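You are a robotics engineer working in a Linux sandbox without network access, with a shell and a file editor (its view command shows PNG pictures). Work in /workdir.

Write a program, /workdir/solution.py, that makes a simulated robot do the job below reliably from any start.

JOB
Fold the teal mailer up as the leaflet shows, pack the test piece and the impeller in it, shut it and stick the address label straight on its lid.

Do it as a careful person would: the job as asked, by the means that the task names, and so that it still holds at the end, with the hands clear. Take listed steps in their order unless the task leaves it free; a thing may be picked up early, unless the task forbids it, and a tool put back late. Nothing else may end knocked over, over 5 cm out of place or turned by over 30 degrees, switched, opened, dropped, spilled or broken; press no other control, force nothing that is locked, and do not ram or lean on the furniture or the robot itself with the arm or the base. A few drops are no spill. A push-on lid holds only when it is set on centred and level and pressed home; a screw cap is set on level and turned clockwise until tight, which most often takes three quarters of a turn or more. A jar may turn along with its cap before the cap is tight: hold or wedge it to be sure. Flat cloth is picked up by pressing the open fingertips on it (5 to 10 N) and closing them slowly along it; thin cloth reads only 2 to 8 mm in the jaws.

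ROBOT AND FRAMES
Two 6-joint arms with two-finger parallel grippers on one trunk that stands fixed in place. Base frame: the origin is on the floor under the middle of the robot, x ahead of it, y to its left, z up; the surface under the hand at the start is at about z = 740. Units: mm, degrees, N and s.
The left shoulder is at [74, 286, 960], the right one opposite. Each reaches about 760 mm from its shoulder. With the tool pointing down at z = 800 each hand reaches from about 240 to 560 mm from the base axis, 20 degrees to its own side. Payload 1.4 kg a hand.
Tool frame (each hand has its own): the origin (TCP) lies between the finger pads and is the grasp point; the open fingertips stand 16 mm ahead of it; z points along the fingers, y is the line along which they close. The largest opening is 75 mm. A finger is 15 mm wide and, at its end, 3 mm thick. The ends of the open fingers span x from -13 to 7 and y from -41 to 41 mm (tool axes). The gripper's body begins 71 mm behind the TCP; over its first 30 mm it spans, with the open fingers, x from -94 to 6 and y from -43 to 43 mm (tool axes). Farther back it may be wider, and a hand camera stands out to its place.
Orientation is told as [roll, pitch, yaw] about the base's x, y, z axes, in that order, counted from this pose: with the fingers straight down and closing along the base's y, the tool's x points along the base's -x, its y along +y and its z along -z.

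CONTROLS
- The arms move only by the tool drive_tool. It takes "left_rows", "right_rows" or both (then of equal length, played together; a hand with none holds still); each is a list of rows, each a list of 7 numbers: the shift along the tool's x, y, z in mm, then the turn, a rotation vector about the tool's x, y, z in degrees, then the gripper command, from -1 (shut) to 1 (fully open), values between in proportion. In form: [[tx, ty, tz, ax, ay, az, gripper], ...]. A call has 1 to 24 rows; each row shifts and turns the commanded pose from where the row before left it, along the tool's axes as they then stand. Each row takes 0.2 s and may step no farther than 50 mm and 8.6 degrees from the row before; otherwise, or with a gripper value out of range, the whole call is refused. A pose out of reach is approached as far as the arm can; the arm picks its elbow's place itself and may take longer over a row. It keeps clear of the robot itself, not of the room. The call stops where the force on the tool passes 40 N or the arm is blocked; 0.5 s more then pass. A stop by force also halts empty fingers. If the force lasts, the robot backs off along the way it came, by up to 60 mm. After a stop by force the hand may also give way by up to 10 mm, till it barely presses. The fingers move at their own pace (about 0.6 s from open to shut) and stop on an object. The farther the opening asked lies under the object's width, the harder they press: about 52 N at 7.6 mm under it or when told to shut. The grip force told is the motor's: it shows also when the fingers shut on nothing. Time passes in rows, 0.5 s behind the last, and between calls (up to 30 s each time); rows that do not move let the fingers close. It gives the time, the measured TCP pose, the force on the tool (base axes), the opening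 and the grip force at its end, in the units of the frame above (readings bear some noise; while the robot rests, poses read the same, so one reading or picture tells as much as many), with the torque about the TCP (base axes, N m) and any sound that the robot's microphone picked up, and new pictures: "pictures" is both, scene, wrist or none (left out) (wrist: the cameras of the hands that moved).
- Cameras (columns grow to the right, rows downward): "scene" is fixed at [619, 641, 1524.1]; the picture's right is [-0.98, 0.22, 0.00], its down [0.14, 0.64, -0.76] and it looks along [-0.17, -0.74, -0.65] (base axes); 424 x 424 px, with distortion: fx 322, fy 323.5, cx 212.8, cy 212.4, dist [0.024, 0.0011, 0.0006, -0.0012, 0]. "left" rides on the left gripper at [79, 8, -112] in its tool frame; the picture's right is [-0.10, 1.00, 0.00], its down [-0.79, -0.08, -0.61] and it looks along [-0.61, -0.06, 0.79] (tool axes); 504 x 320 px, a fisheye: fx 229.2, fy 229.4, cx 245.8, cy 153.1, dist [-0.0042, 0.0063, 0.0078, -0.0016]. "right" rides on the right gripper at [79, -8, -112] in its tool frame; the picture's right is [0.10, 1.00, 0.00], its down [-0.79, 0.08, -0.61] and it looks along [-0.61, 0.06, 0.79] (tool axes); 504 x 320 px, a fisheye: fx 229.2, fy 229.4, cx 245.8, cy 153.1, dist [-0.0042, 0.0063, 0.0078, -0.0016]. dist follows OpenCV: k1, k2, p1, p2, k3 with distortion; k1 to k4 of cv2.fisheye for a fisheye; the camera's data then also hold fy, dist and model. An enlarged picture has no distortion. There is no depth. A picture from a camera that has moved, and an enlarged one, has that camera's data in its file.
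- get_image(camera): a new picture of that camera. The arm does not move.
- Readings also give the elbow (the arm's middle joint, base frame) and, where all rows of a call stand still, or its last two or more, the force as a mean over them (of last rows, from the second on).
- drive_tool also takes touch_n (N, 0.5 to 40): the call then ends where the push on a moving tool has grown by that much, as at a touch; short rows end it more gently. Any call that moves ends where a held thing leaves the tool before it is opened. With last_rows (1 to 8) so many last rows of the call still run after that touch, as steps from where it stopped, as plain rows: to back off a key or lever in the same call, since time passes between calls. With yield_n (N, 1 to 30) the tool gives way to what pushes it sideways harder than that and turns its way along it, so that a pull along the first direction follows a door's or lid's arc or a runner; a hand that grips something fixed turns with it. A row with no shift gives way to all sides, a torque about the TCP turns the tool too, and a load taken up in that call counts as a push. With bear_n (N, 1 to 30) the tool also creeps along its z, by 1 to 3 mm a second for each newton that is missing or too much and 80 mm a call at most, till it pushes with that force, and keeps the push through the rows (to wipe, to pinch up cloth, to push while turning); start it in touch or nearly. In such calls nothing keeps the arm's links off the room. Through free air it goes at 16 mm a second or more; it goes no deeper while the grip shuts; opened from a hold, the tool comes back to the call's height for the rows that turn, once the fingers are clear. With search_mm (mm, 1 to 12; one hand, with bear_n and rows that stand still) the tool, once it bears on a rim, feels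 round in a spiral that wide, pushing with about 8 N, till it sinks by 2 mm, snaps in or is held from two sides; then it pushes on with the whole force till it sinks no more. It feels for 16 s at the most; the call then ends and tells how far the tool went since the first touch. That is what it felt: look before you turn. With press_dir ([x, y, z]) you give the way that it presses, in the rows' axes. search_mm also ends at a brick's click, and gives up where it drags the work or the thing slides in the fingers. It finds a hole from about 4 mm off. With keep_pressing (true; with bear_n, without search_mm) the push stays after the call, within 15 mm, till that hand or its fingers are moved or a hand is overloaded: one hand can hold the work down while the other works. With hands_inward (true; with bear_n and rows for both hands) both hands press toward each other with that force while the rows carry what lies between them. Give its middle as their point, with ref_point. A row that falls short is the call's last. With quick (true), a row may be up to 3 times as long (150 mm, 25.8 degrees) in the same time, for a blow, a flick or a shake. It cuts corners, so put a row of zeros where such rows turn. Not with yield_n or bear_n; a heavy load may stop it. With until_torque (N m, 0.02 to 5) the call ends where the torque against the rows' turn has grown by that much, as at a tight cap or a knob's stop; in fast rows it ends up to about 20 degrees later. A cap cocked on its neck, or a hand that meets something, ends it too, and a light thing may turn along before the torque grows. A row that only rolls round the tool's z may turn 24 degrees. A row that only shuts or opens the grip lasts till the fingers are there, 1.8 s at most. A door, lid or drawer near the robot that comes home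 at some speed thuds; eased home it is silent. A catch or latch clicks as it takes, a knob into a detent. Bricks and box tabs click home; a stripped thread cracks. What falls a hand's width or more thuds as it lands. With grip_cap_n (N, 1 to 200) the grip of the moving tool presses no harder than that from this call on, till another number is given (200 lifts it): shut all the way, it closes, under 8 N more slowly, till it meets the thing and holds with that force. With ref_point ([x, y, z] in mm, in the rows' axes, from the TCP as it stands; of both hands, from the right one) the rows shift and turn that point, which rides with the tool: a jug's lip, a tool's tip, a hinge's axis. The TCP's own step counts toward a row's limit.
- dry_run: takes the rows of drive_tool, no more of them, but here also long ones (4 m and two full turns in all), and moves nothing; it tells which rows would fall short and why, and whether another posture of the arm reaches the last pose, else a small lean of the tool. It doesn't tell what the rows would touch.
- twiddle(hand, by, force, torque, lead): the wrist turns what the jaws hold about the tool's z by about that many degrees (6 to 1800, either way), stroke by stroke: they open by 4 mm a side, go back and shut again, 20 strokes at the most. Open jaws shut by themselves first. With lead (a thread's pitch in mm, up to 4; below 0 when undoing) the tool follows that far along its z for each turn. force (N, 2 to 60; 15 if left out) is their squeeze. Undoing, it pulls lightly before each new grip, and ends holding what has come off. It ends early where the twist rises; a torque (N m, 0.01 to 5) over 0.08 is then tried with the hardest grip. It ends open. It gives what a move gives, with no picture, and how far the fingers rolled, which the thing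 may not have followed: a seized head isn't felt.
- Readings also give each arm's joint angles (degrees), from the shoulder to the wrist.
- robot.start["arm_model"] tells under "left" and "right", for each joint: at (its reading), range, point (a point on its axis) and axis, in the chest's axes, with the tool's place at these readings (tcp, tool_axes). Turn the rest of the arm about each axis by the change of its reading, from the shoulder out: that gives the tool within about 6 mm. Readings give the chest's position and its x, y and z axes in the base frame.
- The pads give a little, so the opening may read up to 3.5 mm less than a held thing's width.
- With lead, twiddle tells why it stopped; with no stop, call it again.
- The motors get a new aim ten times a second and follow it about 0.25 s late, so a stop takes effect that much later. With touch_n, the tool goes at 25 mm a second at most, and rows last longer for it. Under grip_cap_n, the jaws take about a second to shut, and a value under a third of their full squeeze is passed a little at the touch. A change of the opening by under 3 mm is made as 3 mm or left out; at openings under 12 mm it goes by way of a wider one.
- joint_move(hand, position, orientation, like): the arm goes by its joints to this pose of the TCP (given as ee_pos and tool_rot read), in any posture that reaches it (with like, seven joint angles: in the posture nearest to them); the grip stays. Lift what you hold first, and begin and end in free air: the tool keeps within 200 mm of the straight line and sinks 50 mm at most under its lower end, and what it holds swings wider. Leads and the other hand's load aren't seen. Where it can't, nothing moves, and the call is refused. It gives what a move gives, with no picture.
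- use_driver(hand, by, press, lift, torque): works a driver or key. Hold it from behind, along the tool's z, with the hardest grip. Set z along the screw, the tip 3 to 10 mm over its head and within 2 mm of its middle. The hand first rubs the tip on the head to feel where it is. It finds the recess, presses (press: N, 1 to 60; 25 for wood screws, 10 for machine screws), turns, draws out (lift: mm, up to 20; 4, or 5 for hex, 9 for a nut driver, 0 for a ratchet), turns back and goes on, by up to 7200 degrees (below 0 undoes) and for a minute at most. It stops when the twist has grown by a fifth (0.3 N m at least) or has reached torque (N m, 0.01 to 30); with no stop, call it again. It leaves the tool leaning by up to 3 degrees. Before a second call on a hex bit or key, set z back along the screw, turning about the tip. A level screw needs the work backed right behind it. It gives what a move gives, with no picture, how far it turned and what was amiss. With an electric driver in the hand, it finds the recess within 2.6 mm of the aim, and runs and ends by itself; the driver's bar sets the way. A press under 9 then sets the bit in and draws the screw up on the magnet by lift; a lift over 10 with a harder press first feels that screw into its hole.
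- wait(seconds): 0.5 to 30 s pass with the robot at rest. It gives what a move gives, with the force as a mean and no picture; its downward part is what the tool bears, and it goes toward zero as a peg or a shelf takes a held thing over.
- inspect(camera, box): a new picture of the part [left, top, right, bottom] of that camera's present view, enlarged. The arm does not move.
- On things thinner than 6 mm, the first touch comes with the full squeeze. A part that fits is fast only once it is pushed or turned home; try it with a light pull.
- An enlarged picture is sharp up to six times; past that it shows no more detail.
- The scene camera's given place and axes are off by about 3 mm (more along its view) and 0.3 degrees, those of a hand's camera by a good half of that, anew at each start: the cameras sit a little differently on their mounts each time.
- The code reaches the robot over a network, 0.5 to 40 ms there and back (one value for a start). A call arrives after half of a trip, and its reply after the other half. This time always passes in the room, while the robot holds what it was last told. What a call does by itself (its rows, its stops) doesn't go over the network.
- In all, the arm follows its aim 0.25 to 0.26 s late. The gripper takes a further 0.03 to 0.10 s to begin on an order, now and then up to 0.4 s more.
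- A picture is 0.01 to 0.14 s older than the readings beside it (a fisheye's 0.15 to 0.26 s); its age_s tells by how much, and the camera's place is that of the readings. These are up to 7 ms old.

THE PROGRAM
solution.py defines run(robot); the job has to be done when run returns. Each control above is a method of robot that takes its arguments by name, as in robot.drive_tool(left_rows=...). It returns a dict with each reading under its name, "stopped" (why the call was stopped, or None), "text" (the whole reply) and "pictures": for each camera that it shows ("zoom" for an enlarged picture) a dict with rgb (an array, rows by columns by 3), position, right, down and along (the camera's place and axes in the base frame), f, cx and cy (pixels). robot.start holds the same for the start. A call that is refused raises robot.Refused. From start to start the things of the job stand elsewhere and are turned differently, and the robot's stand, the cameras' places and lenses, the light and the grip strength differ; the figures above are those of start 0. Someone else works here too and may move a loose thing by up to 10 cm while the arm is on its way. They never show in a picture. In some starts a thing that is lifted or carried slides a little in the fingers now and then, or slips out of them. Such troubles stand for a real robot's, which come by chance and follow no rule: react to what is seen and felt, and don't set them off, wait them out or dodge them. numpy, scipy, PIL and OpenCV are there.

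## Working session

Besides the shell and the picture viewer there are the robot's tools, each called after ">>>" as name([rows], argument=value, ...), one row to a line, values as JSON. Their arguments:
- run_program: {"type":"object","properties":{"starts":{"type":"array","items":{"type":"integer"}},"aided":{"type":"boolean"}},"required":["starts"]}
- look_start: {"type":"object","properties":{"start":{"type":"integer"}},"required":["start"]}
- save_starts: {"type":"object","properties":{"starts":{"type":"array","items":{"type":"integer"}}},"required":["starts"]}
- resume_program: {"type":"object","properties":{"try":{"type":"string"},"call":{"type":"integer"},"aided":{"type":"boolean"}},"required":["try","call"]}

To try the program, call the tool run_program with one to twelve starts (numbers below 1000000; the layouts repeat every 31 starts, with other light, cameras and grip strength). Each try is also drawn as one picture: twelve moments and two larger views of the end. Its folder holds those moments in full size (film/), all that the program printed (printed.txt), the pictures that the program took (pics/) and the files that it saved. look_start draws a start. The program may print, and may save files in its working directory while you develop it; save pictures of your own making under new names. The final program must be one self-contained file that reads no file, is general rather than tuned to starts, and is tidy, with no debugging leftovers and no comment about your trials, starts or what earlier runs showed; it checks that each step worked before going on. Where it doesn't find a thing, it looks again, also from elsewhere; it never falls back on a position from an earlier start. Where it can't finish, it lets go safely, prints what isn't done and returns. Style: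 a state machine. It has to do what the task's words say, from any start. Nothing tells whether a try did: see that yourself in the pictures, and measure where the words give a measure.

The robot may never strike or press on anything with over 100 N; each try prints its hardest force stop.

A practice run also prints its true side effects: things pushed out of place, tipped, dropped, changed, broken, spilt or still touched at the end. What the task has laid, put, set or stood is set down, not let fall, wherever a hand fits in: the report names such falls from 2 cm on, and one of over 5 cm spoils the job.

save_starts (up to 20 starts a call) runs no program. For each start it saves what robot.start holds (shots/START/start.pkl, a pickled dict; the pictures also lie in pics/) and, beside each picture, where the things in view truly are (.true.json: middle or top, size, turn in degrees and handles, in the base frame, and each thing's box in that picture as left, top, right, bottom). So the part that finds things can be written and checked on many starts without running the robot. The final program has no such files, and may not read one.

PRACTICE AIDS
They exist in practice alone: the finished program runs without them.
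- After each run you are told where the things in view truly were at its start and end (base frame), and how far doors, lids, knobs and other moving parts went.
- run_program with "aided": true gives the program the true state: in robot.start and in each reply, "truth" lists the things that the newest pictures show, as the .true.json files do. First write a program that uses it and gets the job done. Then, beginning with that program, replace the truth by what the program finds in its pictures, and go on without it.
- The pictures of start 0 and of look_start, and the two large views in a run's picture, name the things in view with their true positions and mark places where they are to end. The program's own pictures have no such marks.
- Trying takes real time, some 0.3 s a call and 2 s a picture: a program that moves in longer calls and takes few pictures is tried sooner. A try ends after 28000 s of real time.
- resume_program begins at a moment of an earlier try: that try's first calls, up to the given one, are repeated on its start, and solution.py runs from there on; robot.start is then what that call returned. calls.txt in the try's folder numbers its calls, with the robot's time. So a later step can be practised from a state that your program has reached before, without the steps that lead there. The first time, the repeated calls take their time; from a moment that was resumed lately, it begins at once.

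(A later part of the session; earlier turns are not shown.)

```bash
cd /workdir && cat fin/l_label.py; cat lc.sh; cat mk.py
```

```text
# ------------------------------------------------------ the job: the label

LABEL_SPOT = (25, 2)        # the middle of the label on the lid, as the leaflet shows it


def label_hold(slant, flip):
    """Tool axes, given in the label's axes, for a grip on its barcode end."""
    along = rot(EZ, slant) @ EY
    return frame(along, np.cross(flip * EZ, along))


def peeling(label, hold, bend):
    """Way points that hook a finger under the overhang, and those that shut the jaws and peel the label off."""
    R, wide = label.axes @ rot(EX, -bend) @ hold, min(29 / cs(bend)[0], 75)
    low = min(13, wide * cs(bend)[0] - 10)

    def at(y, z, gap):
        return Way(label.point(0, y, z), R, gap, at=finger(R, -EZ, gap))

    y, z = -19.5 - 9 * cs(bend)[0], 9 * cs(bend)[1]
    return ([at(-52, 60, wide), at(-53, 0, wide), at(-42, -low, wide)],
            [at(-35, 2 - low, wide), at(-32, -4, wide), at(-29, 3, wide),
             *(at(y, z, gap) for gap in [*np.linspace(wide, 13, 7), 0, 0, 0])],
            [at(-19, 18, 0), at(-12, 32, 0), at(0, 55, 0), at(3, 75, 0), at(3, 95, 0)])


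def laying(place, hold, y, z, gap=None):
    """The right hand with the label, far end down, over the place where it is to lie."""
    return Way(place.point(0, y, z), place.axes @ rot(EX, -32) @ hold, gap)


class Job(Packing):
    """Turns the shut mailer to the right hand and puts the label on."""

    hold = aim = None

    def label_place(self):
        return Label(**dict(zip('xyz', self.mailer.point(*LABEL_SPOT, LID_TOP))), yaw=self.mailer['yaw'])

    def turn(self):
        """Take the mailer between the fingertips of both hands and slide it round."""
        goal = Mailer(x=460, y=self.packing_place()['y'], yaw=-50)

        def at(side, share, out=0, up=0, squeeze=0):
            m = self.mailer.but(**{key: (1 - share) * self.mailer[key] + share * goal[key] for key in PLACE})
            return Way(m.point(side * (97 + out), 0, 42 + up), m.aimed(side, 55 - 0.8 * side * (90 + m['yaw']), 50, 180),
                       0, m.axes @ EX * -side * squeeze)

        for _ in range(4):
            if norm(self.mailer.origin - goal.origin) < 25 and abs(self.mailer['yaw'] - goal['yaw']) < 8:
                return
            for side in (-1, 1):
                self.travel(HAND[side], at(side, 0, 30, 70))
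            self.go({hand: [at(side, 0, 15), at(side, 0), *(at(side, share, squeeze=6) for share in np.linspace(0, 1, 5)),
                            at(side, 1), at(side, 1, 15), at(side, 1, 30, 70)] for side, hand in HAND.items()}, step=14)
            self.suppose(**{key: goal[key] for key in PLACE})
            self.survey(-1)
        raise Snag('the mailer cannot be turned')

    def peel(self):
        """Take the label by its overhang, in the grip that suits both the feeder and the lid."""
        arm, place = self.arms['right'], self.label_place()
        self.aside('left')
        self.find_feeder(self.things['label'].origin)
        label = self.things['label']

        def merit(grip):
            slant, flip, bend = grip
            hold = label_hold(slant, flip)
            hook, _, lift = peeling(label, hold, bend)
            room = min(min(arm.ease(way), self.clearance('right', way, ('feeder', 'label', 'mailer')))
                       for way in (*hook, *lift[::4], laying(place, hold, -13, 65), laying(place, hold, -60, 14)))
            return min(room, 14) - abs(slant) / 15 - abs(bend - 53) / 5

        slant, flip, bend = grip = max(itertools.product(range(-45, 46, 15), (1, -1), (45, 55, 65, 72)), key=merit)
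        if merit(grip) < -5:
            raise Snag('the label is out of reach')
        self.hold = label_hold(slant, flip)
        hook, close, lift = peeling(label, self.hold, bend)
        self.travel('right', hook[0])
        self.go({'right': hook[1:]}, step=12)
        self.go({'right': close}, step=4)
        self.go({'right': lift}, step=8)
        arm.load = np.array([[*[1, 0, 16] + np.array([x, y, 0]) @ self.hold, 12] for x in (-20, 20) for y in (10, 35, 62)])

    def aim_label(self):
        """Hold the label over the lid, and work out where to lay it, allowing for how it sits in the jaws."""
        aim = place = self.label_place()
        self.travel('right', laying(aim, self.hold, -13, 100))
        self.face('left', place.point(0, 10, 20), place['yaw'] - 10, 65, 240)
        for _ in range(3):
            self.go({'right': [laying(aim, self.hold, -13, 62)]})
            self.measure(dict(x=4, y=4, yaw=2), 'left', 'scene')
            place = self.label_place()
            label = aim.but(pitch=-37, **dict(zip('xyz', self.arms['right'].tip() + aim.axes @ rot(EX, -37) @ EY * 27.5)))
            label = label.but(yaw=place['yaw'])
            label, _, seen = fit(label, self.views, dict(x=5, y=5, z=4, yaw=6, pitch=4))
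            if seen < 0.4:
                label, _, seen = fit(label, self.views, dict(x=15, y=15, z=12, yaw=20, pitch=15, roll=10))
            if seen < 0.35:
                raise Snag('the label is not in the jaws')
            turn = wrap(place['yaw'] - label['yaw'])
            shift = (place.point(0, 45, 0) - label.point(0, 45, 0)) * [1, 1, 0]
            x, y, _ = aim.point(0, 45, 0) + shift - rot(EZ, aim['yaw'] + turn) @ EY * 45
            aim = aim.but(x=x, y=y, yaw=aim['yaw'] + turn)
            if abs(turn) < 1.5 and norm(shift) < 3:
                break
        self.aim = aim

    def dab(self, x, y, pitch=70):
        """Way points that press on the label at that point of it."""
        way = Way(self.label_place().point(x, y, -2), self.mailer.aimed(-1, 95, pitch, 180), 0)
        down = [way.free(up * EZ) for up in (18, 17, 8, 3)]
        down += [way.but(force=push * unit(way.R[:, 2] - 2 * EZ)) for push in (0, 2, 4, 6, 8)]
        return down + down[::-2]

    def stick(self):
        """Lay the label down, far end first, and let go of it while the left hand presses on that end."""
        press = self.dab(0, 30, 48)

        def at(y, z, gap=None):
            return laying(self.aim, self.hold, y, z, gap)

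        self.travel('left', press[0].free(40 * EZ))
        self.arms['right'].load = np.zeros((0, 4))
        self.go({'right': [at(-13, 50), at(-14, 44), at(-20, 32), at(-26, 20), at(-28.5, 10), at(-29, 6)]}, step=4)
        self.go({'left': press[:10]}, step=15)
        self.go({'right': [*at(-29, 12).jaws(12, 2), at(-39, 12), at(-54, 14)]}, step=4)
        self.go({'right': [at(-75, 40)]})
        self.go({'left': [*press[10:], press[-1].free(25 * EZ)]})

    def smooth(self):
        """Press the label on all over, and see that it lies straight."""
        self.aside('right')
        dabs = [self.dab(x, y) for y in (38, 19, 0, -19, -38) for x in (17, -17)]
        self.travel('left', dabs[0][0].free(25 * EZ))
        for dab in dabs:
            with contextlib.suppress(Snag):
                self.go({'left': dab})
        self.go({'left': [dabs[-1][-1].free(25 * EZ)]})
        self.face('left', self.label_place().origin, self.mailer['yaw'], 80, 260)
        self.measure(PLACE, 'left', 'scene')
        place = self.label_place()
        label, _, seen = fit(place.but(z=place['z'] - 1), self.views, dict(x=8, y=8, yaw=5))
        if seen < 0.5 or abs(wrap(label['yaw'] - place['yaw'])) > 5 or norm(label.origin - place.origin) > 15:
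            raise Snag('the label does not lie straight on the lid')

    def finish(self):
        for hand in SIDE:
            with contextlib.suppress(Snag):
                self.aside(hand)


#!/bin/bash
# compact log: lc.sh RUN FROMSTATE [n] ; drops the settled wall angles
sed -n "/== $2/,\$p" $(ls -d /workdir/runs/$1* | head -1)/log.txt | grep -v "let_go" | sed -E 's/ (fE|bE|outer|top|inner)[+-]=90(\/[0-9]+)?//g; s/ [fb]=(89|90|91)(\/(89|90|91))?( |$)/ /g; s/ [fb]=(89|90|91)(\/(89|90|91))?( |$)/ /g; s/  */ /g; s/\[ /[/g; s/^\[[0-9]+ [0-9]+s\] //; s/ tilt 0//' | cut -c1-${W:-150} | head -${3:-60}
"""mk.py [final | stop=STATE] [RUN[,RUN]:STATE]"""
import sys,glob,pickle,base64,zlib
src=''.join(open(f).read() for f in sorted(glob.glob('/workdir/fin/[a-y]_*.py')))
inject=[]; stop=None; res=None; slow=[]; cams=['scene']
def build(stop,res): return src+f'\nSTOP={stop!r}\nRESUME={res!r}\nSLOW={slow!r}\nCAMS={cams!r}\nINJECT={inject!r}\n'+open('/workdir/dev_tail.py').read()
if 'final' in sys.argv: out=src
else:
    exec(compile(build(None,None),'solution.py','exec'),{'__name__':'sol'})
    for a in sys.argv[1:]:
        if a.startswith('stop='): stop=a[5:]
        elif a.startswith('slow='): slow=a[5:].split(',')
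        elif a.startswith('inject='): inject=a[7:].split(',')
        elif a.startswith('cams='): cams=a[5:].split(',')
        else:
            runs,key=a.split(':'); res=(key.split('>')[-1],[])
            for run in runs.split(','):
                d=sorted(glob.glob(f'/workdir/runs/{run}*'))[0]; blob=pickle.load(open(d+'/marks.pkl','rb'))[key.split('>')[0]]
                res[1].append(base64.b64encode(zlib.compress(blob)).decode()); print('resume',d.split('/')[-1],'call',pickle.loads(blob)[0])
    out=build(stop,res)
compile(out,'solution.py','exec'); open('/workdir/solution.py','w').write(out); print(len(out.split('\n')),'lines')
```

```bash
cd /workdir && W=200 ./lc.sh 093_start104 close_side1 60; echo ------; grep -v "^ *$" runs/093_start104/printed.txt | tail -20 | cut -c1-200
```

```text
== close_side1
fit [88, 89] seen 0.75 box 426,129,-92 err -0.2,-0.7,0.2 f=87/90 b=93/90 lid=-4/-0 flap=-3/-1
reconsider outer+ -3 1658 3174 1276 1272
raise_side:1674 l tip [-91.2 -3.3 16.4] err [-3.3 -0.3 -0.7] push [0.5 -0.2 0.7] gap 1.9
raise_side:1675 r tip [181.2 -2.4 97.2] err [-0.3 -2.4 -3.5] push [1.7 -1. 1.5] gap 0.0
raise_side:1676 r tip [95.5 -3.8 89.9] err [-3.8 -3.8 0.6] push [0.3 -0.6 1. ] gap 0.0
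raise_side:1676 l tip [-92. -5.2 13.8] err [-2. -2.2 -0.2] push [2.1 0.4 -8.7] gap 2.3
fit [90, 91] seen 0.72 box 425,134,-89 err 0.8,-1.5,-0.3 f=87/91 lid=-4 flap=-3 outer+=87/86 top+=5/5 inner+=4/4 outer-=1/7
rather [15805, 7080]
roll:1695 r tip [91.3 -3.7 94. ] err [-5.7 -3.7 4. ] push [0.8 -0.6 0.2] gap 48.3
end cpu 4 box 418,194,-96 err 7.8,-61.5,6.7 f=87/50 b=91/88 lid=-4/-0 flap=-3 outer+=87/47 top+=5/1 inner+=4/1 outer-=1/6
PRINT Trying to roll the right wall: injected roll#2!
== rethink
fit [92, 93, 94] seen 0.39 box 418,194,-96 err -0.5,-1.6,-1.2 f=87/50 lid=-4/-0 flap=-3/-1 outer+=87/47 top+=5/1 inner+=4/1
fit [92, 93, 94] seen 0.39 box 418,194,-96 err -0.5,-1.6,-1.2 f=87/50 lid=-4/-0 flap=-3/-1 outer+=87/47 top+=5/1 inner+=4/1
fit [92, 93, 94] seen 0.39 box 418,194,-96 err -0.5,-1.6,-1.1 f=87/50 lid=-4/-0 flap=-3/-1 outer+=87/47 top+=5/1 inner+=4/1
fit [92, 93, 94] seen 0.06 box 418,194,-96 err 54.2,-36.6,109.1 f=87/50 lid=-4/-0 flap=-3/-1 outer+=87/47 top+=5/1 inner+=4/1
fit [92, 93, 94] seen 0.34 box 418,194,-96 err -2.1,-2.2,-1.9 f=87/50 lid=-4/-0 flap=-3/-1 outer+=87/47 top+=5/1 inner+=4/1
reconsider back 22909 20356 17678 13055 1818 | front -451 -571 -960 -2144 -1347 178 | outer+ 1684 -428 -4375 11 2398 | back ear+ 258 -139 -45 0 | front ear+ 240 147 -224 0 | outer- 16 1142 5970 4785 5
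fit [92, 93, 94] seen 0.68 box 418,194,-96 err 0.2,-2.0,-0.8 f=50/50 lid=-4/-0 flap=-3/-1 outer+=50/47 top+=5/1 inner+=4/1
reconsider back 22651 20161 17617 12949 1685 | front 1727 1619 1196 0 1279 2854 | outer+ 5881 3525 0 4692 7095 | back ear+ 562 267 32 0 | front ear+ 377 833 387 0 | outer- 23 1158 5917 4758 5163 | bac
fit [92, 93, 94] seen 0.68 box 418,194,-96 err 0.2,-2.0,-0.8 f=50/50 lid=-4/-0 flap=-3/-1 outer+=50/47 top+=5/1 inner+=4/1
reconsider back 22654 20163 17619 12951 1688 | front 1723 1620 1194 0 1277 2849 | outer+ 5884 3525 0 4692 7095 | back ear+ 562 267 32 0 | front ear+ 377 833 387 0 | outer- 23 1159 5917 4758 5163 | bac
fit [92, 93, 94] seen 0.82 box 418,194,-96 err 1.1,-1.8,-0.6 f=49/50 lid=-4/-0 flap=-3/-1 fE+=94/96 outer+=48/47 fE-=92/96 outer-=6
end cpu 16 box 418,194,-96 err 1.1,-1.8,-0.6 f=49/50 lid=-4/-0 flap=-3/-1 fE+=94/96 outer+=48/47 fE-=92/96 outer-=6
== take
fit [95, 96] seen 0.88 box 418,194,-96 err 0.9,-0.9,-0.4 f=49/50 b=89/88 fE+=94/96 outer+=48/47 fE-=92/96 outer-=6
take:1587 r tip [39.9 -74.7 23. ] err [1.9 0.1 0.3] push [-0.2 0.1 -0.3] gap 2.3
take:1589 r tip [99.3 -49.1 30.5] err [-9.5 -2.7 1.2] push [3.4 -1.5 -7.7] gap 2.3
end cpu 3 box 419,141,-88 tilt 1 err 1.0,-12.8,-2.0 f=84/83 b=89/88 fE+=94/96 outer+=48/46 fE-=92/96 outer-=6
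== fold_ears-1
fit [97, 98] seen 0.90 box 419,141,-88 tilt 1 err -0.3,-3.4,-0.5 f=82/83 b=86/88 fE+=94/96 outer+=48/46 fE-=92/96 outer-=6
reconsider outer- 722 1559 7733 7341 7397 | back ear- 1718 1067 226 0 | front ear- 943 440 14 0
end cpu 3 box 419,141,-88 tilt 1 err -0.3,-3.4,-0.5 f=82/83 b=86/88 fE+=94/96 outer+=48/46 fE-=92/96 outer-=6
== clasp
fit [99, 100] seen 0.86 box 418,140,-88 tilt 1 err 0.7,-2.4,-0.6 f=81/83 b=86/88 flap=3/-1 fE+=94/96 outer+=48/46 fE-=92/96 outer-=6
pull_upright:1636 l tip [-95.4 17.4 35.5] err [-6.4 -3.2 -3.1] push [0.7 -1.6 3.5] gap 1.9
pull_upright:1636 r tip [34.9 -46.7 30. ] err [-3.1 9.8 0.5] push [2.4 -3.2 -5. ] gap 2.7
pull_upright:1638 l tip [-97.5 19.3 38.5] err [-8.5 3.1 4.5] push [1. -6.4 -0.2] gap 1.9
pull_upright:1639 l tip [-91.2 -21.5 81.2] err [-2.2 -0.2 -0.1] push [0.1 -2.3 3. ] gap 25.8
fit [101, 102] seen 0.87 box 428,145,-85 err -1.0,-0.5,-0.9 f=88/87 b=86/85 fE+=94/96 outer+=48/46 fE-=92/93 outer-=6
clasp:1651 l tip [-90.7 -2. 14.8] err [-0.7 -2.8 -3.3] push [-0.1 -0.6 2.3] gap 30.0
clasp:1652 l tip [-90.9 -0.3 14.8] err [-0.9 -1.1 -3.4] push [-0.1 -1. 2.9] gap 2.7
clasp:1654 l tip [-90.1 0.2 13.8] err [-0.1 3.2 -0.2] push [-0. -2.7 -4. ] gap 3.0
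clasp:1655 l tip [-89.9 0. 13.5] err [0.1 3. -0.5] push [-0.2 -1.3 -2.5] gap 2.3
clasp:1657 r tip [74. -58.7 85.1] err [-1.1 -2.2 -3.8] push [1. -0.2 1.8] gap 29.6
end cpu 6 box 432,146,-83 tilt 1 err -5.0,-1.5,-2.9 f=88/88 b=90/86 fE+=94/96 outer+=48/47 fE-=92/91 outer-=6/6
== fold_ears1
fit [103, 104] seen 0.84 box 431,146,-84 tilt 1 err 0.7,0.7,0.2 f=88/88 b=87/86 flap=3 fE+=94 outer+=48 fE-=92/91 outer-=6/6
reconsider outer+ 3109 1773 854 4747 5666 | back ear+ 1306 620 172 0 | front ear+ 0 0 0 0
end cpu 3 box 431,146,-84 tilt 1 err 0.7,0.7,0.2 f=88/88 b=87/86 flap=3 fE+=94 outer+=48 fE-=92/91 outer-=6/6
== close_side1
fit [105, 106] seen 0.83 box 431,146,-84 tilt 1 err 0.2,1.1,-0.1 f=87/88 b=85/86 flap=4/-1 fE+=94 outer+=48 fE-=92/91 outer-=6/6
reconsider outer+ 3036 1567 765 4338 5123
roll:1693 r tip [109.7 -0.7 41.6] err [1.7 -0.7 -2.4] push [-2.8 -0.4 0.5] gap 48.3
roll:1696 r tip [84.6 -12.6 44.8] err [-11.4 -7.9 30.8] push [-1.3 4.5 -16.6] gap 36.1
roll:1696 l tip [-90.6 1. 13.8] err [-0.6 4. -0.2] push [0.2 -0.7 -7. ] gap 1.9
roll:1703 r tip [75.6 -13.6 45.1] err [-14.4 -9.6 31.1] push [-1.6 4.9 -11.9] gap 35.3
roll:1704 r tip [75. -14.1 44.8] err [-15. -10.1 30.8] push [-1.3 5. -11.5] gap 36.1
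roll:1708 r tip [74.1 -14.6 43.9] err [-15.9 -11.4 31.8] push [-1.3 9.8 -22.8] gap 36.9
------
Trying to move the parts out of the way: the impeller is not in the jaws
Trying to lay the flat mailer out: stopped in row 16 (right hand): the force on the tool passed its limit at 40 N
Trying to fold the back wall up: injected bend_back#2!
Trying to roll the right wall: injected roll#2!
Trying to roll the right wall: the mailer is not as it should be
Trying to hold the front wall upright: stopped in row 16 (right hand): the arm was blocked; the commanded pose is now the measured one
Trying to hold the front wall upright: stopped in row 2 (right hand): the arm was blocked; the commanded pose is now the measured one
Trying to hold the front wall upright: stopped in row 21 (right hand): the arm was blocked (hand on something outside); the commanded pose is now the measured one
Trying to hold the front wall upright: stopped in row 4 (right hand): the arm was blocked; the commanded pose is now the measured one
Trying to hold the front wall upright: stopped in row 9 (right hand): the force on the tool passed its limit at 50 N
Trying to hold the front wall upright: stopped in row 10 (right hand): the force on the tool passed its limit at 48 N
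Not done: hold the front wall upright, turn the left ears in, hold the left ears, turn the right ears in, roll the right wall, hold the right wall, roll the left wall, bring the mailer near, pack the 
```

```bash
cd /workdir && W=200 ./lc.sh 093_start97 fold_flap 50; cat dev_tail.py
```

```text
== fold_flap
fold_flap:1890 r tip [58.3 20.8 109.3] err [-1.7 -3.7 1.5] push [-1.2 1.6 -0.5] gap 4.5
fit [125, 126] seen 0.73 box 410,63,-95 tilt 1 err -4.8,2.0,-0.2 f=87/90 b=86/91 lid=41/35 flap=-5/-1 fE+=93 bE+=92/90 wing+=175/172 fE-=92 bE-=88 wing-=100/103
fold_flap:1902 l tip [-3.1 -26.5 196.6] err [-3.1 1. -3.2] push [0.2 -0.2 1.1] gap 67.8
fold_flap:1903 l tip [-6.7 -41.2 119.4] err [-6.7 -0.2 -4.4] push [0.8 3.2 -2.9] gap 68.1
fold_flap:1903 r tip [59.8 18.3 107.8] err [-3.1 -4.8 0. ] push [2. -3.5 -0.7] gap 4.5
end cpu 2 box 409,58,-98 err -3.8,7.0,2.8 f=87/90 b=86/91 lid=41/20 flap=-5/51 fE+=93 bE+=92/90 wing+=175/104 fE-=92 bE-=88 wing-=100/103
PRINT Trying to turn the flap in: injected fold_flap#4!
== rethink
fit [127, 128, 129] seen 0.32 box 409,58,-98 err 7.2,2.5,-1.1 f=87/90 b=86 lid=41/20 flap=-5/51 fE+=93 bE+=92 wing+=175/104 fE-=92/90 bE-=88 wing-=100/103
fit [127, 128, 129] seen 0.34 box 409,58,-98 err 7.5,2.6,-0.7 f=87/90 b=86 lid=41/20 flap=-5/51 fE+=93 bE+=92 wing+=175/104 fE-=92/90 bE-=88 wing-=100/103
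fit [127, 128, 129] seen 0.35 box 409,58,-98 err 7.4,2.6,0.3 f=87/90 b=86 lid=41/20 flap=-5/51 fE+=93 bE+=92 wing+=175/104 fE-=92/90 bE-=88 wing-=100/103
fit [127, 128, 129] seen 0.16 box 409,58,-98 err -20.1,40.3,76.1 f=87/90 b=86 lid=41/20 flap=-5/51 fE+=93 bE+=92 wing+=175/104 fE-=92/90 bE-=88 wing-=100/103
fit [127, 128, 129] seen 0.25 box 409,58,-98 err 3.7,3.4,-5.3 f=87/90 b=86 lid=41/20 flap=-5/51 fE+=93 bE+=92 wing+=175/104 fE-=92/90 bE-=88 wing-=100/103
reconsider lid 14170 5365 1983 3835 4891 | flap 296 228 1600 856 | wing+ 123 304 -81 | wing- 81 75 0
fit [127, 128, 129] seen 0.30 box 409,58,-98 err 0.3,4.3,-3.4 f=87/90 b=86 lid=41/20 flap=-5/51 fE+=93 bE+=92 wing+=175/104 fE-=92/90 bE-=88 wing-=100/103
reconsider lid 13267 4156 2003 3832 5010 | flap 195 462 1744 860 | wing+ 145 355 -10 | wing- -38 43 0
fit [127, 128, 129] seen 0.25 box 409,58,-98 err 5.4,2.9,-2.9 f=87/90 b=86 lid=41/20 flap=-5/51 fE+=93 bE+=92 wing+=175/104 fE-=92/90 bE-=88 wing-=100/103
reconsider lid 14197 5678 1755 3534 4602 | flap 266 -92 1307 601 | wing+ 108 129 -235 | wing- 124 83 0
fit [127, 128, 129] seen 0.39 box 409,58,-98 err -2.1,4.1,-1.5 f=87/90 b=86 lid=32/20 flap=4/51 fE+=93 bE+=92 wing+=175/104 fE-=92/90 bE-=88 wing-=98/103
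end cpu 12 box 409,58,-98 err -2.1,4.1,-1.5 f=87/90 b=86 lid=32/20 flap=4/51 fE+=93 bE+=92 wing+=175/104 fE-=92/90 bE-=88 wing-=98/103
== fold_wings
fit [130, 131] seen 0.72 box 409,58,-98 err -4.6,3.6,0.3 f=87/90 b=86 lid=28/20 flap=14/51 fE+=93 bE+=92 wing+=175/104 fE-=92/90 bE-=88/90 wing-=99/103
take_wall:1756 l tip [-94. -10.9 2.1] err [-4. -7.9 -11.9] push [0. -0.9 -1.2] gap 0.0
end cpu 16 box 471,26,-127 err -66.6,35.6,29.3 f=87/90 b=86/91 lid=28 flap=14/52 fE+=93 bE+=92 wing+=175/103 fE-=92/90 bE-=88/90 wing-=99/103
PRINT Trying to turn the wings in: the left wall is not in the jaws
== rethink
fit [132, 133, 134] seen 0.58 box 471,26,-127 err -1.7,0.1,-2.2 f=87/90 b=86 lid=28/18 flap=14/52 fE+=93 bE+=92/90 wing+=175/103 fE-=92/90 bE-=88 wing-=99/103
fit [132, 133, 134] seen 0.57 box 471,26,-127 err -1.7,0.2,-2.1 f=87/90 b=86 lid=28/18 flap=14/52 fE+=93 bE+=92/90 wing+=175/103 fE-=92/90 bE-=88 wing-=99/103
fit [132, 133, 134] seen 0.18 box 471,26,-127 err 9.8,-42.6,97.6 f=87/90 b=86 lid=28/18 flap=14/52 fE+=93 bE+=92/90 wing+=175/103 fE-=92/90 bE-=88 wing-=99/103
fit [132, 133, 134] seen 0.54 box 471,26,-127 err -1.8,1.2,178.0 f=87/90 b=86 lid=28/18 flap=14/52 fE+=93 bE+=92/90 wing+=175/103 fE-=92/90 bE-=88 wing-=99/103
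fit [132, 133, 134] seen 0.58 box 471,26,-127 err -1.7,0.1,-2.2 f=87/90 b=86 lid=28/18 flap=14/52 fE+=93 bE+=92/90 wing+=175/103 fE-=92/90 bE-=88 wing-=99/103
reconsider lid 8579 740 3260 4299 4868 | flap 880 32 34 218 | wing+ 837 945 97 | wing- 1025 555 0
fit [132, 133, 134] seen 0.58 box 471,26,-127 err -1.7,0.1,-2.2 f=87/90 b=86 lid=28/18 flap=14/52 fE+=93 bE+=92/90 wing+=175/103 fE-=92/90 bE-=88 wing-=99/103
reconsider lid 8577 741 3260 4300 4874 | flap 880 28 34 218 | wing+ 840 945 97 | wing- 1025 556 0
fit [132, 133, 134] seen 0.57 box 471,26,-127 err -1.7,0.1,-2.2 f=87/90 b=86 lid=28/18 flap=14/52 fE+=93 bE+=92/90 wing+=175/103 fE-=92/90 bE-=88 wing-=99/103
reconsider lid 8571 734 3261 4303 4862 | flap 877 29 38 216 | wing+ 837 945 97 | wing- 1025 556 0
fit [132, 133, 134] seen 0.68 box 471,26,-127 err -3.4,2.0,-1.1 f=87/90 b=86 lid=25/18 flap=21/52 fE+=93 bE+=92/90 wing+=175/103 fE-=92/90 bE-=88 wing-=102/103
end cpu 25 box 471,26,-127 err -3.4,2.0,-1.1 f=87/90 b=86 lid=25/18 flap=21/52 fE+=93 bE+=92/90 wing+=175/103 fE-=92/90 bE-=88 wing-=102/103
== fold_wings
fit [135, 136] seen 0.73 box 471,26,-127 err -6.3,2.5,0.7 f=87/90 b=86 lid=23/18 flap=23/52 fE+=93 bE+=92 wing+=175/103 fE-=92/90 bE-=88/90 wing-=103/103
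take_wall:1756 l tip [-100.2 31.9 52.2] err [-10.2 34.9 38.2] push [0. 0.6 -13.2] gap 0.0
end cpu 2 box 463,0,-128 tilt 9 err 1.7,28.5,1.7 f=87/90 b=86/88 lid=23/33 flap=23/52 fE+=93 bE+=92 wing+=175/103 fE-=92/90 bE-=88/90 wing-=103/103
PRINT Trying to turn the wings in: the left wall is not in the jaws
== rethink
fit [137, 138, 139] seen 0.55 box 463,1,-128 err -4.3,2.0,-0.7 f=87/90 b=86 lid=23/18 flap=23/52 fE+=93 bE+=92/90 wing+=175/103 fE-=92/90 bE-=88 wing-=103/103
fit [137, 138, 139] seen 0.55 box 463,1,-128 err -4.2,2.2,-0.4 f=87/90 b=86 lid=23/18 flap=23/52 fE+=93 bE+=92/90 wing+=175/103 fE-=92/90 bE-=88 wing-=103/103
fit [137, 138, 139] seen 0.54 box 463,1,-128 err -4.2,2.2,-0.3 f=87/90 b=86 lid=23/18 flap=23/52 fE+=93 bE+=92/90 wing+=175/103 fE-=92/90 bE-=88 wing-=103/103
fit [137, 138, 139] seen 0.60 box 463,1,-128 err -3.7,3.1,-179.7 f=87/90 b=86 lid=23/18 flap=23/52 fE+=93 bE+=92/90 wing+=175/103 fE-=92/90 bE-=88 wing-=103/103
fit [137, 138, 139] seen 0.56 box 463,1,-128 err -4.1,1.7,-0.9 f=87/90 b=86 lid=23/18 flap=23/52 fE+=93 bE+=92/90 wing+=175/103 fE-=92/90 bE-=88 wing-=103/103


# ================= development harness =================
import pickle,base64,traceback,time,zlib,sys
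np.set_printoptions(precision=1,suppress=True,linewidth=220)
TRUE={'front':'front wall','back':'back wall','lid':'lid','flap':'tuck flap'}
for _n,_s in (('+','right '),('-','left ')):
    TRUE.update({k+_n:_s+v for k,v in {'front ear':'front ear','back ear':'back ear','outer':'outer wall','top':'wall top','inner':'inner wall','wing':'lid wing'}.items()})
COUNT={}; JOINTS=[]; TRUTH={}; FRESH=set(); SHOTS=[]; MARKS={}; LOG=[]; D=dict(calls=0,t=0,state='')
def log(*a): LOG.append(f"[{D['calls']} {D['t']:.0f}s] "+' '.join(str(x) for x in a))
_print=print
def print(*a): log('PRINT',*a); _print(*a)
def _note(r):
    for t in r.get('truth') or []: k=t['name'].replace('teal mailer ',''); TRUTH[k]=t; FRESH.add(k)
_call=Rig.call
def call(self,name,**k):
    D['calls']+=1
    if name=='drive_tool': FRESH.clear()
    r=_call(self,name,**k); _note(r); D['t']=r.get('time_s',D['t'])
    if r.get('heard'): log('heard',r['heard'])
    if r.get('stopped') and 'as was asked' not in r['stopped']: log('STOP',r['stopped'][:90])
    if any('reach' in k for k in r): log('SHORT',[r[k] for k in r if 'reach' in k])
    return r
Rig.call=call
_view=Rig.view
def view(self,camera,*a,**k):
    v=_view(self,camera,*a,**k); v.n=len(SHOTS)
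    SHOTS.append(dict(pic={**v.picture,'rgb':cv2.imencode('.png',v.picture['rgb'])[1]},eye=v.eye,axes=v.axes,hidden=cv2.imencode('.png',v.hidden)[1],name=camera,state=D['state'],call=D['calls'],truth={k:TRUTH[k] for k in FRESH},
        q={h:a.angles() for h,a in self.arms.items()},pose={h:a.pose() for h,a in self.arms.items()},gap={h:a.opening for h,a in self.arms.items()},mailer=self.things['mailer'].state if 'mailer' in self.things else None))
    return v
Rig.view=view
def truth_line(m):
    t=TRUTH.get('teal mailer'); out=''
    if t and 'teal mailer' in FRESH: out=f"box {t['centre'][0]:.0f},{t['centre'][1]:.0f},{t['yaw']:.0f} tilt {t['tilt']} err {m['x']-t['centre'][0]:.1f},{m['y']-t['centre'][1]:.1f},{wrap(m['yaw']-t['yaw']):.1f} "
    return out+' '.join(f"{k.replace(' ear','E').replace('ront','').replace('ack','')}={m[k]:.0f}"+(f"/{TRUTH[v]['now']:.0f}" if v in FRESH else '') for k,v in TRUE.items() if abs(m[k])>2.5 or (v in FRESH and abs(TRUTH[v]['now'])>2.5))
def show(job,hand,tag=''):
    a=job.arms[hand]; m=job.mailer; M=m.axes; p=a.tip()
    log('   ',tag,hand[0],'tip',(p-m.origin)@M,'err',(p-a.way.tip)@M,'push',a.push()@M,'gap',a.opening)
_fit=fit
def fit(sheet,views,sigma,search=True):
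    out=_fit(sheet,views,sigma,search)
    if D['state']!='calibrate' and isinstance(sheet,Mailer):
        log('   fit',[getattr(v,'n',0) for v in views],f'seen {out[2]:.2f}',truth_line(out[0])); SHOTS[-1]['fit']=out[0].state
        for v in views: SHOTS[v.n]['fit']=out[0].state
    if isinstance(sheet,Label) and D['state'] in('aim_label','smooth'):
        L=out[0]; t=TRUTH.get('address label'); x=TRUTH.get('teal mailer')
        log('   label fit',f'seen {out[2]:.2f}',L.origin,f"yaw {L['yaw']:.1f} pitch {L['pitch']:.0f}",t and f"true {t['centre']} {t['yaw']} {t['tilt']} {t['foot_top_z']} in box {rot(EZ,-x['yaw'])@(np.array(t['centre'])-x['centre'])} {wrap(t['yaw']-x['yaw'])}")
        for v in views: SHOTS[v.n]['label']=L.state
    return out
_play=Rig.play
def play(self,steps,**k):
    try:
        _play(self,steps,**k)
        for h in steps: a=self.arms[h]; JOINTS.append((D['state'],D['calls'],h,a.angles_wanted,a.angles()-a.angles_wanted,a.slip,steps[h][-1][1],a.tip()-a.way.tip,traceback.extract_stack()[-2].name))
    except Snag: log('   stopped at',{h:a.angles() for h,a in self.arms.items()}); raise
Rig.play=play
_rg=Rig.regain
def regain(self): log('   regain',traceback.extract_stack()[-2].name); _rg(self)
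Rig.regain=regain
_go=Rig.go
def go(self,paths,*a,**k):
    f=traceback.extract_stack()[-2]
    COUNT[f.name]=COUNT.get(f.name,0)+1
    for key,extra in ((f'{f.name}#{COUNT[f.name]}',0),(f'{f.name}#{COUNT[f.name]}!',1)):
        if key in INJECT:
            if extra: self.let_go(*SIDE)
            raise Snag('injected '+key)
    if f.name in SLOW or f'{f.name}:{f.lineno}' in SLOW:
        for i in range(max(map(len,paths.values()))):
            _go(self,{h:[p[min(i,len(p)-1)]] for h,p in paths.items()},*a,**k)
            for h in paths: show(self,h,f'{f.name}:{f.lineno}.{i}')
            for c in CAMS: self.view(c,self.mailer.point(0,20,40),200)
            log('      shot',len(SHOTS)-1,truth_line(self.mailer))
        return
    try: _go(self,paths,*a,**k)
    finally:
        f=traceback.extract_stack()[-2]
        for h in paths: show(self,h,f'{f.name}:{f.lineno}')
Rig.go=go
_pe=peeling
def peeling(label,hold,bend):
    if traceback.extract_stack()[-2].name=='peel': log('   grip',hold[:,1:].T,bend)
    return _pe(label,hold,bend)
_ro=Job.rather
def rather(self,*states):
    cost=overlap(self.mailer,self.views); log('   rather',[round(cost(self.mailer.but(**s))-cost(self.mailer)) for s in states]); return _ro(self,*states)
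Job.rather=rather
_rc=Job.reconsider
def reconsider(self,*groups):
    cost=overlap(self.mailer,self.views); c=cost(self.mailer)
    log('   reconsider',' | '.join(f"{list(g[0])[0]} "+' '.join(f'{round(cost(self.mailer.but(**s))-c)}' for s in g) for g in groups)); return _rc(self,*groups)
Job.reconsider=reconsider
if 'drag' in INJECT:
    _pk=Job.park
    def park(self):
        if 'd' not in COUNT:
            COUNT['d']=1
            for n in PARTS[::-1]: self.drag(n); self.part(n)
        return _pk(self)
    Job.park=park
_seek=Job.seek
def seek(self,name,*a):
    f=_seek(self,name,*a); t=TRUTH.get(name.replace('label','address label'))
    if t: log('   seek',name,f.origin,'err',f.origin[:2]-t['centre'][:2],'yaw',round(f['yaw'] if name=='label' else f.yaw),t['yaw'])
    return f
Job.seek=seek
def _wrap(name):
    f=getattr(Job,name)
    def g(self,*a,**k):
        if D['state']: return f(self,*a,**k)
        D['state']=name; key=name+''.join(str(x) for x in a).replace(' ',''); MARKS.setdefault(key+('' if key not in MARKS else '_%d'%sum(k.startswith(key) for k in MARKS)),pickle.dumps((D['calls'],a,{k:v for k,v in self.__dict__.items() if k not in('robot','views')}))); log('==',key); t=time.process_time()
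        if key==STOP: raise KeyboardInterrupt
        try: return f(self,*a,**k)
        finally:
            D['state']=''
            if 'mailer' in self.things: log('   end',f'cpu {time.process_time()-t:.0f}',truth_line(self.mailer))
    setattr(Job,name,g)
for _n in {s[0] for s in STATES}|{'rethink'}: _wrap(_n)
import types
_m=types.ModuleType('devsol'); sys.modules['devsol']=_m
for _c in [c for c in list(globals().values()) if isinstance(c,type) and c.__module__==Rig.__module__]: _c.__module__='devsol'; setattr(_m,_c.__name__,_c)
_run=run
def run(robot):
    _note(robot.start)
    try:
        if RESUME:
            key,blobs=RESUME; D['t']=robot.start['time_s']
            here=np.r_[robot.start['left_ee_pos'],robot.start['right_ee_pos']]
            calls,a,d=min((pickle.loads(zlib.decompress(base64.b64decode(b))) for b in blobs),key=lambda x:norm(np.r_[x[2]['arms']['left'].reading[0],x[2]['arms']['right'].reading[0]]-here))
            job=Job.__new__(Job); job.__dict__.update(d); job.robot=robot; D['calls']=calls
            for a in job.arms.values():
                if not hasattr(a,'step'): a.step=(a.angles(),a.way.wrench(),a.gap)
            if 'packed' not in d: job.packed=set()
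            if 'locked' not in d: job.locked=tuple(s for s in (1,-1) if 'mailer' in job.things and job.mailer['top'+SIGN[s]]==90)
            machine(job,[s for s in STATES if ''.join(map(str,s)).replace(' ','')==key][0])
        else: _run(robot)
    except KeyboardInterrupt: pass
    except Exception: print(" | ".join(l.strip() for l in traceback.format_exc().split("\n") if "^^" not in l)[-420:])
    open('log.txt','w').write('\n'.join(LOG)+'\n'); pickle.dump(JOINTS,open('joints.pkl','wb')); pickle.dump(MARKS,open('marks.pkl','wb')); pickle.dump(SHOTS,open('shots.pkl','wb'))
```

```bash
cd /workdir && W=190 ./lc.sh 093_start104 close_side1 130 | tail -72 | grep -v "^reconsider" | head -50; cat sh.py
```

```text
roll:1704 r tip [75. -14.1 44.8] err [-15. -10.1 30.8] push [-1.3 5. -11.5] gap 36.1
roll:1708 r tip [74.1 -14.6 43.9] err [-15.9 -11.4 31.8] push [-1.3 9.8 -22.8] gap 36.9
roll:1708 r tip [73.4 -11.2 40.6] err [-16.6 -9.1 31.3] push [-1.3 12.3 -29.1] gap 39.1
roll:1708 r tip [109.2 1.7 12.6] err [19.2 2.7 6. ] push [-1.9 9.7 -27.1] gap 47.1
roll:1709 r tip [107.4 -34.7 64. ] err [17.4 -0.7 -24.2] push [-1.4 -2. 5.1] gap 33.4
regain travel
travel:887 l tip [-36.1 -16.6 25.1] err [53.9 -13.6 11.1] push [-2. 1.6 -7.6] gap 2.3
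travel:887 r tip [191.1 -114.6 207.5] err [6.8 13.2 -52.3] push [-0.2 1.3 12.1] gap 33.4
fit [107, 108] seen 0.40 box 427,94,-80 tilt 20 err -11.4,32.1,-3.2 f=87 b=84 flap=4 fE+=94/89 top+=80/13 inner+=100/20 fE-=92/88 outer-=6/12 top-=1/4 inner-=1/4
fit [107, 108] seen 0.38 box 427,94,-80 tilt 20 err -10.2,31.8,-2.8 f=87 b=85 flap=4 fE+=94/89 top+=80/13 inner+=100/20 fE-=92/88 outer-=6/12 top-=1/4 inner-=1/4
fit [107, 108] seen 0.40 box 427,94,-80 tilt 20 err -11.3,31.5,-3.2 f=87 b=84 flap=4 fE+=94/89 top+=80/13 inner+=100/20 fE-=92/88 outer-=6/12 top-=1/4 inner-=1/4
rather [1963]
regain travel
travel:887 l tip [-23.2 -54. 29.5] err [85.9 -70.4 15.5] push [-3.5 1.1 -0.7] gap 1.1
travel:887 r tip [85.4 105.7 162. ] err [-2.6 105.7 56. ] push [0.5 -3.1 0.2] gap 33.4
seat:1718 r tip [83.5 95.6 146.5] err [-4.5 95.6 75.5] push [0.9 -8.8 0.5] gap 35.0
seat:1722 r tip [76.7 80. 117.2] err [-11.3 80. 51.2] push [1. -11.2 -3.1] gap 35.0
STOP stopped in row 2 (right hand): the arm was blocked; the commanded pose is now the measured
regain play
stopped at {'left': array([14.6, 25.3, 129. , 23.7, 60.3, 23.1]), 'right': array([47.1, 45.9, 83.6, 16.9, 96.5, -85.5])}
seat:1722 r tip [75.2 63.7 89.9] err [0. 0. 0.] push [0. 0. 0.] gap 32.3
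seat:1723 r tip [82.1 37.3 106.9] err [-5.9 37.3 -4.1] push [1.4 -8.1 3.9] gap 33.1
regain travel
travel:887 l tip [-41.8 -120.7 26.5] err [67.2 -137. 12.5] push [-1.1 1.2 2.1] gap 0.8
travel:887 r tip [188.1 13. 65.7] err [-1.9 13. 20.7] push [-0.9 0.4 -2.6] gap 47.9
roll:1693 r tip [118.3 25.3 65. ] err [10.3 25.3 21. ] push [-8. 0.6 -4.5] gap 47.9
roll:1696 r tip [86.4 -10.3 5.6] err [-9.6 -5.6 -8.4] push [1.8 -0.3 -1.5] gap 19.8
roll:1696 l tip [-79.3 -36.2 5.4] err [10.7 -33.2 -8.6] push [-3.1 3.1 -7.1] gap 0.8
roll:1703 r tip [86.6 -5.2 10.8] err [-3.4 -1.2 -3.2] push [0.8 -0.4 1.8] gap 0.0
roll:1704 r tip [86.6 -5.2 10.8] err [-3.4 -1.2 -3.2] push [0.8 -0.4 1.8] gap 0.0
roll:1708 r tip [87.8 -0.4 6. ] err [-2.2 2.8 -6.2] push [0.9 2.9 -7.3] gap 0.0
roll:1709 r tip [89.7 -35. 84.8] err [-0.3 -1. -3.4] push [0.2 -0.2 0.9] gap 30.0
fit [109, 110] seen 0.07 box 479,123,-34 tilt 1 err -65.2,-18.7,-41.8 f=87/15 b=81/88 lid=-2/-16 flap=4 fE+=94/96 top+=80 inner+=100 fE-=92/77 outer-=6/-5 top-=1/3 wing-=0/-42
fit [109, 110] seen 0.28 box 479,123,-34 tilt 1 err 8.0,-7.0,2.3 f=87/15 b=84/88 lid=-1/-16 flap=4 fE+=94/96 top+=80 inner+=100 fE-=92/77 outer-=6/-5 top-=1/3 wing-=0/-42
fit [109, 110] seen 0.29 box 479,123,-34 tilt 1 err 2.1,-3.3,1.4 f=87/15 b=83/88 lid=-2/-16 flap=4 fE+=94/96 top+=80 inner+=100 fE-=92/77 outer-=6/-5 top-=1/3 wing-=0/-42
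end cpu 14 box 479,123,-34 tilt 1 err -63.4,3.1,-49.2 f=87/15 b=84/88 lid=-1/-16 flap=4 fE+=94/96 top+=80 inner+=100 fE-=92/77 outer-=6/-5 top-=1/3 wing-=0/-42
PRINT Trying to roll the right wall: the mailer is not as it should be
== rethink
fit [111, 112, 113] seen 0.11 box 480,123,-34 err -52.7,-6.1,-29.6 f=87/15 b=84/87 lid=-1/-16 flap=4/-1 fE+=94/96 top+=80 inner+=100 fE-=92/77 outer-=6/0 wing-=0/-42
fit [111, 112, 113] seen 0.28 box 480,123,-34 err -2.3,-0.1,-0.7 f=87/15 b=84/87 lid=-1/-16 flap=4/-1 fE+=94/96 top+=80 inner+=100 fE-=92/77 outer-=6/0 wing-=0/-42
fit [111, 112, 113] seen 0.28 box 480,123,-34 err -2.2,-0.1,-0.6 f=87/15 b=84/87 lid=-1/-16 flap=4/-1 fE+=94/96 top+=80 inner+=100 fE-=92/77 outer-=6/0 wing-=0/-42
fit [111, 112, 113] seen 0.10 box 480,123,-34 err 12.7,0.1,59.2 f=87/15 b=84/87 lid=-1/-16 flap=4/-1 fE+=94/96 top+=80 inner+=100 fE-=92/77 outer-=6/0 wing-=0/-42
fit [111, 112, 113] seen 0.11 box 480,123,-34 err -53.0,-6.2,-29.7 f=87/15 b=84/87 lid=-1/-16 flap=4/-1 fE+=94/96 top+=80 inner+=100 fE-=92/77 outer-=6/0 wing-=0/-42
fit [111, 112, 113] seen 0.52 box 480,123,-34 err -1.1,-0.8,0.3 f=15/15 b=84/87 lid=-1/-16 flap=4/-1 fE+=94/96 outer+=50 top+=5 inner+=4 fE-=92/77 outer-=6/0 wing-=0/-42
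fit [111, 112, 113] seen 0.57 box 480,123,-34 err 0.0,-1.9,0.3 f=15/15 b=70/87 lid=-1/-16 flap=4/-1 fE+=94/96 outer+=50 top+=5 inner+=4 fE-=92/77 wing-=0/-42
fit [111, 112, 113] seen 0.75 box 480,123,-34 err 0.0,-1.9,0.2 f=15/15 b=75/87 lid=-1/-16 flap=4/-1 fE+=97/96 bE+=97 outer+=49 top+=17 inner+=16 fE-=93/77 bE-=89/43 wing-=0/-42
end cpu 18 box 480,123,-34 err 0.0,-1.9,0.2 f=15/15 b=75/87 lid=-1/-16 flap=4/-1 fE+=97/96 bE+=97 outer+=49 top+=17 inner+=16 fE-=93/77 bE-=89/43 wing-=0/-42
== take
fit [114, 115] seen 0.70 box 480,123,-34 err 0.1,-2.0,0.2 f=15/15 b=78/87 lid=-2/-16 flap=4/-1 fE+=97/96 bE+=97/97 outer+=49/50 top+=17/14 inner+=16/19 fE-=93/77 bE-=89
STOP stopped in row 16 (right hand): the arm was blocked; the commanded pose is now the measure
"""sh.py RUN slice|list ncols scale [o]"""
import sys; A=sys.argv[1:]
exec(open('/workdir/ld.py').read())
S=shots(A[0]); idx=eval('list(range(len(S)))[%s]'%A[1]) if ':' in A[1] else [int(i) for i in A[1].split(',')]; ims=[]
for i in idx:
    s=S[i]; v=sview(s)
    if len(A)>4: im=overlay(v,[Label(**s['label']) if 'label' in s else Mailer(**(s.get('fit') or s['mailer']))]+([truth_mailer(list(s['truth'].values()),Mailer(**s['mailer']))] if A[4]=='t' else []))
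    else: im=(255*np.clip(v.rgb/np.percentile(v.rgb,99),0,1)**.7).astype('u1')
    if im.shape[0]>330: im=cv2.resize(im,(int(im.shape[1]*400/im.shape[0]),400),interpolation=cv2.INTER_AREA)
    cv2.putText(im,str(i),(3,16),0,.55,(255,0,0),2); ims.append(im)
sheet(ims,int(A[2]),float(A[3]))
```

```bash
cd /workdir && python3 sh.py 093_start104 105,106,107,108 2 0.8
```

```text
(no output)
```

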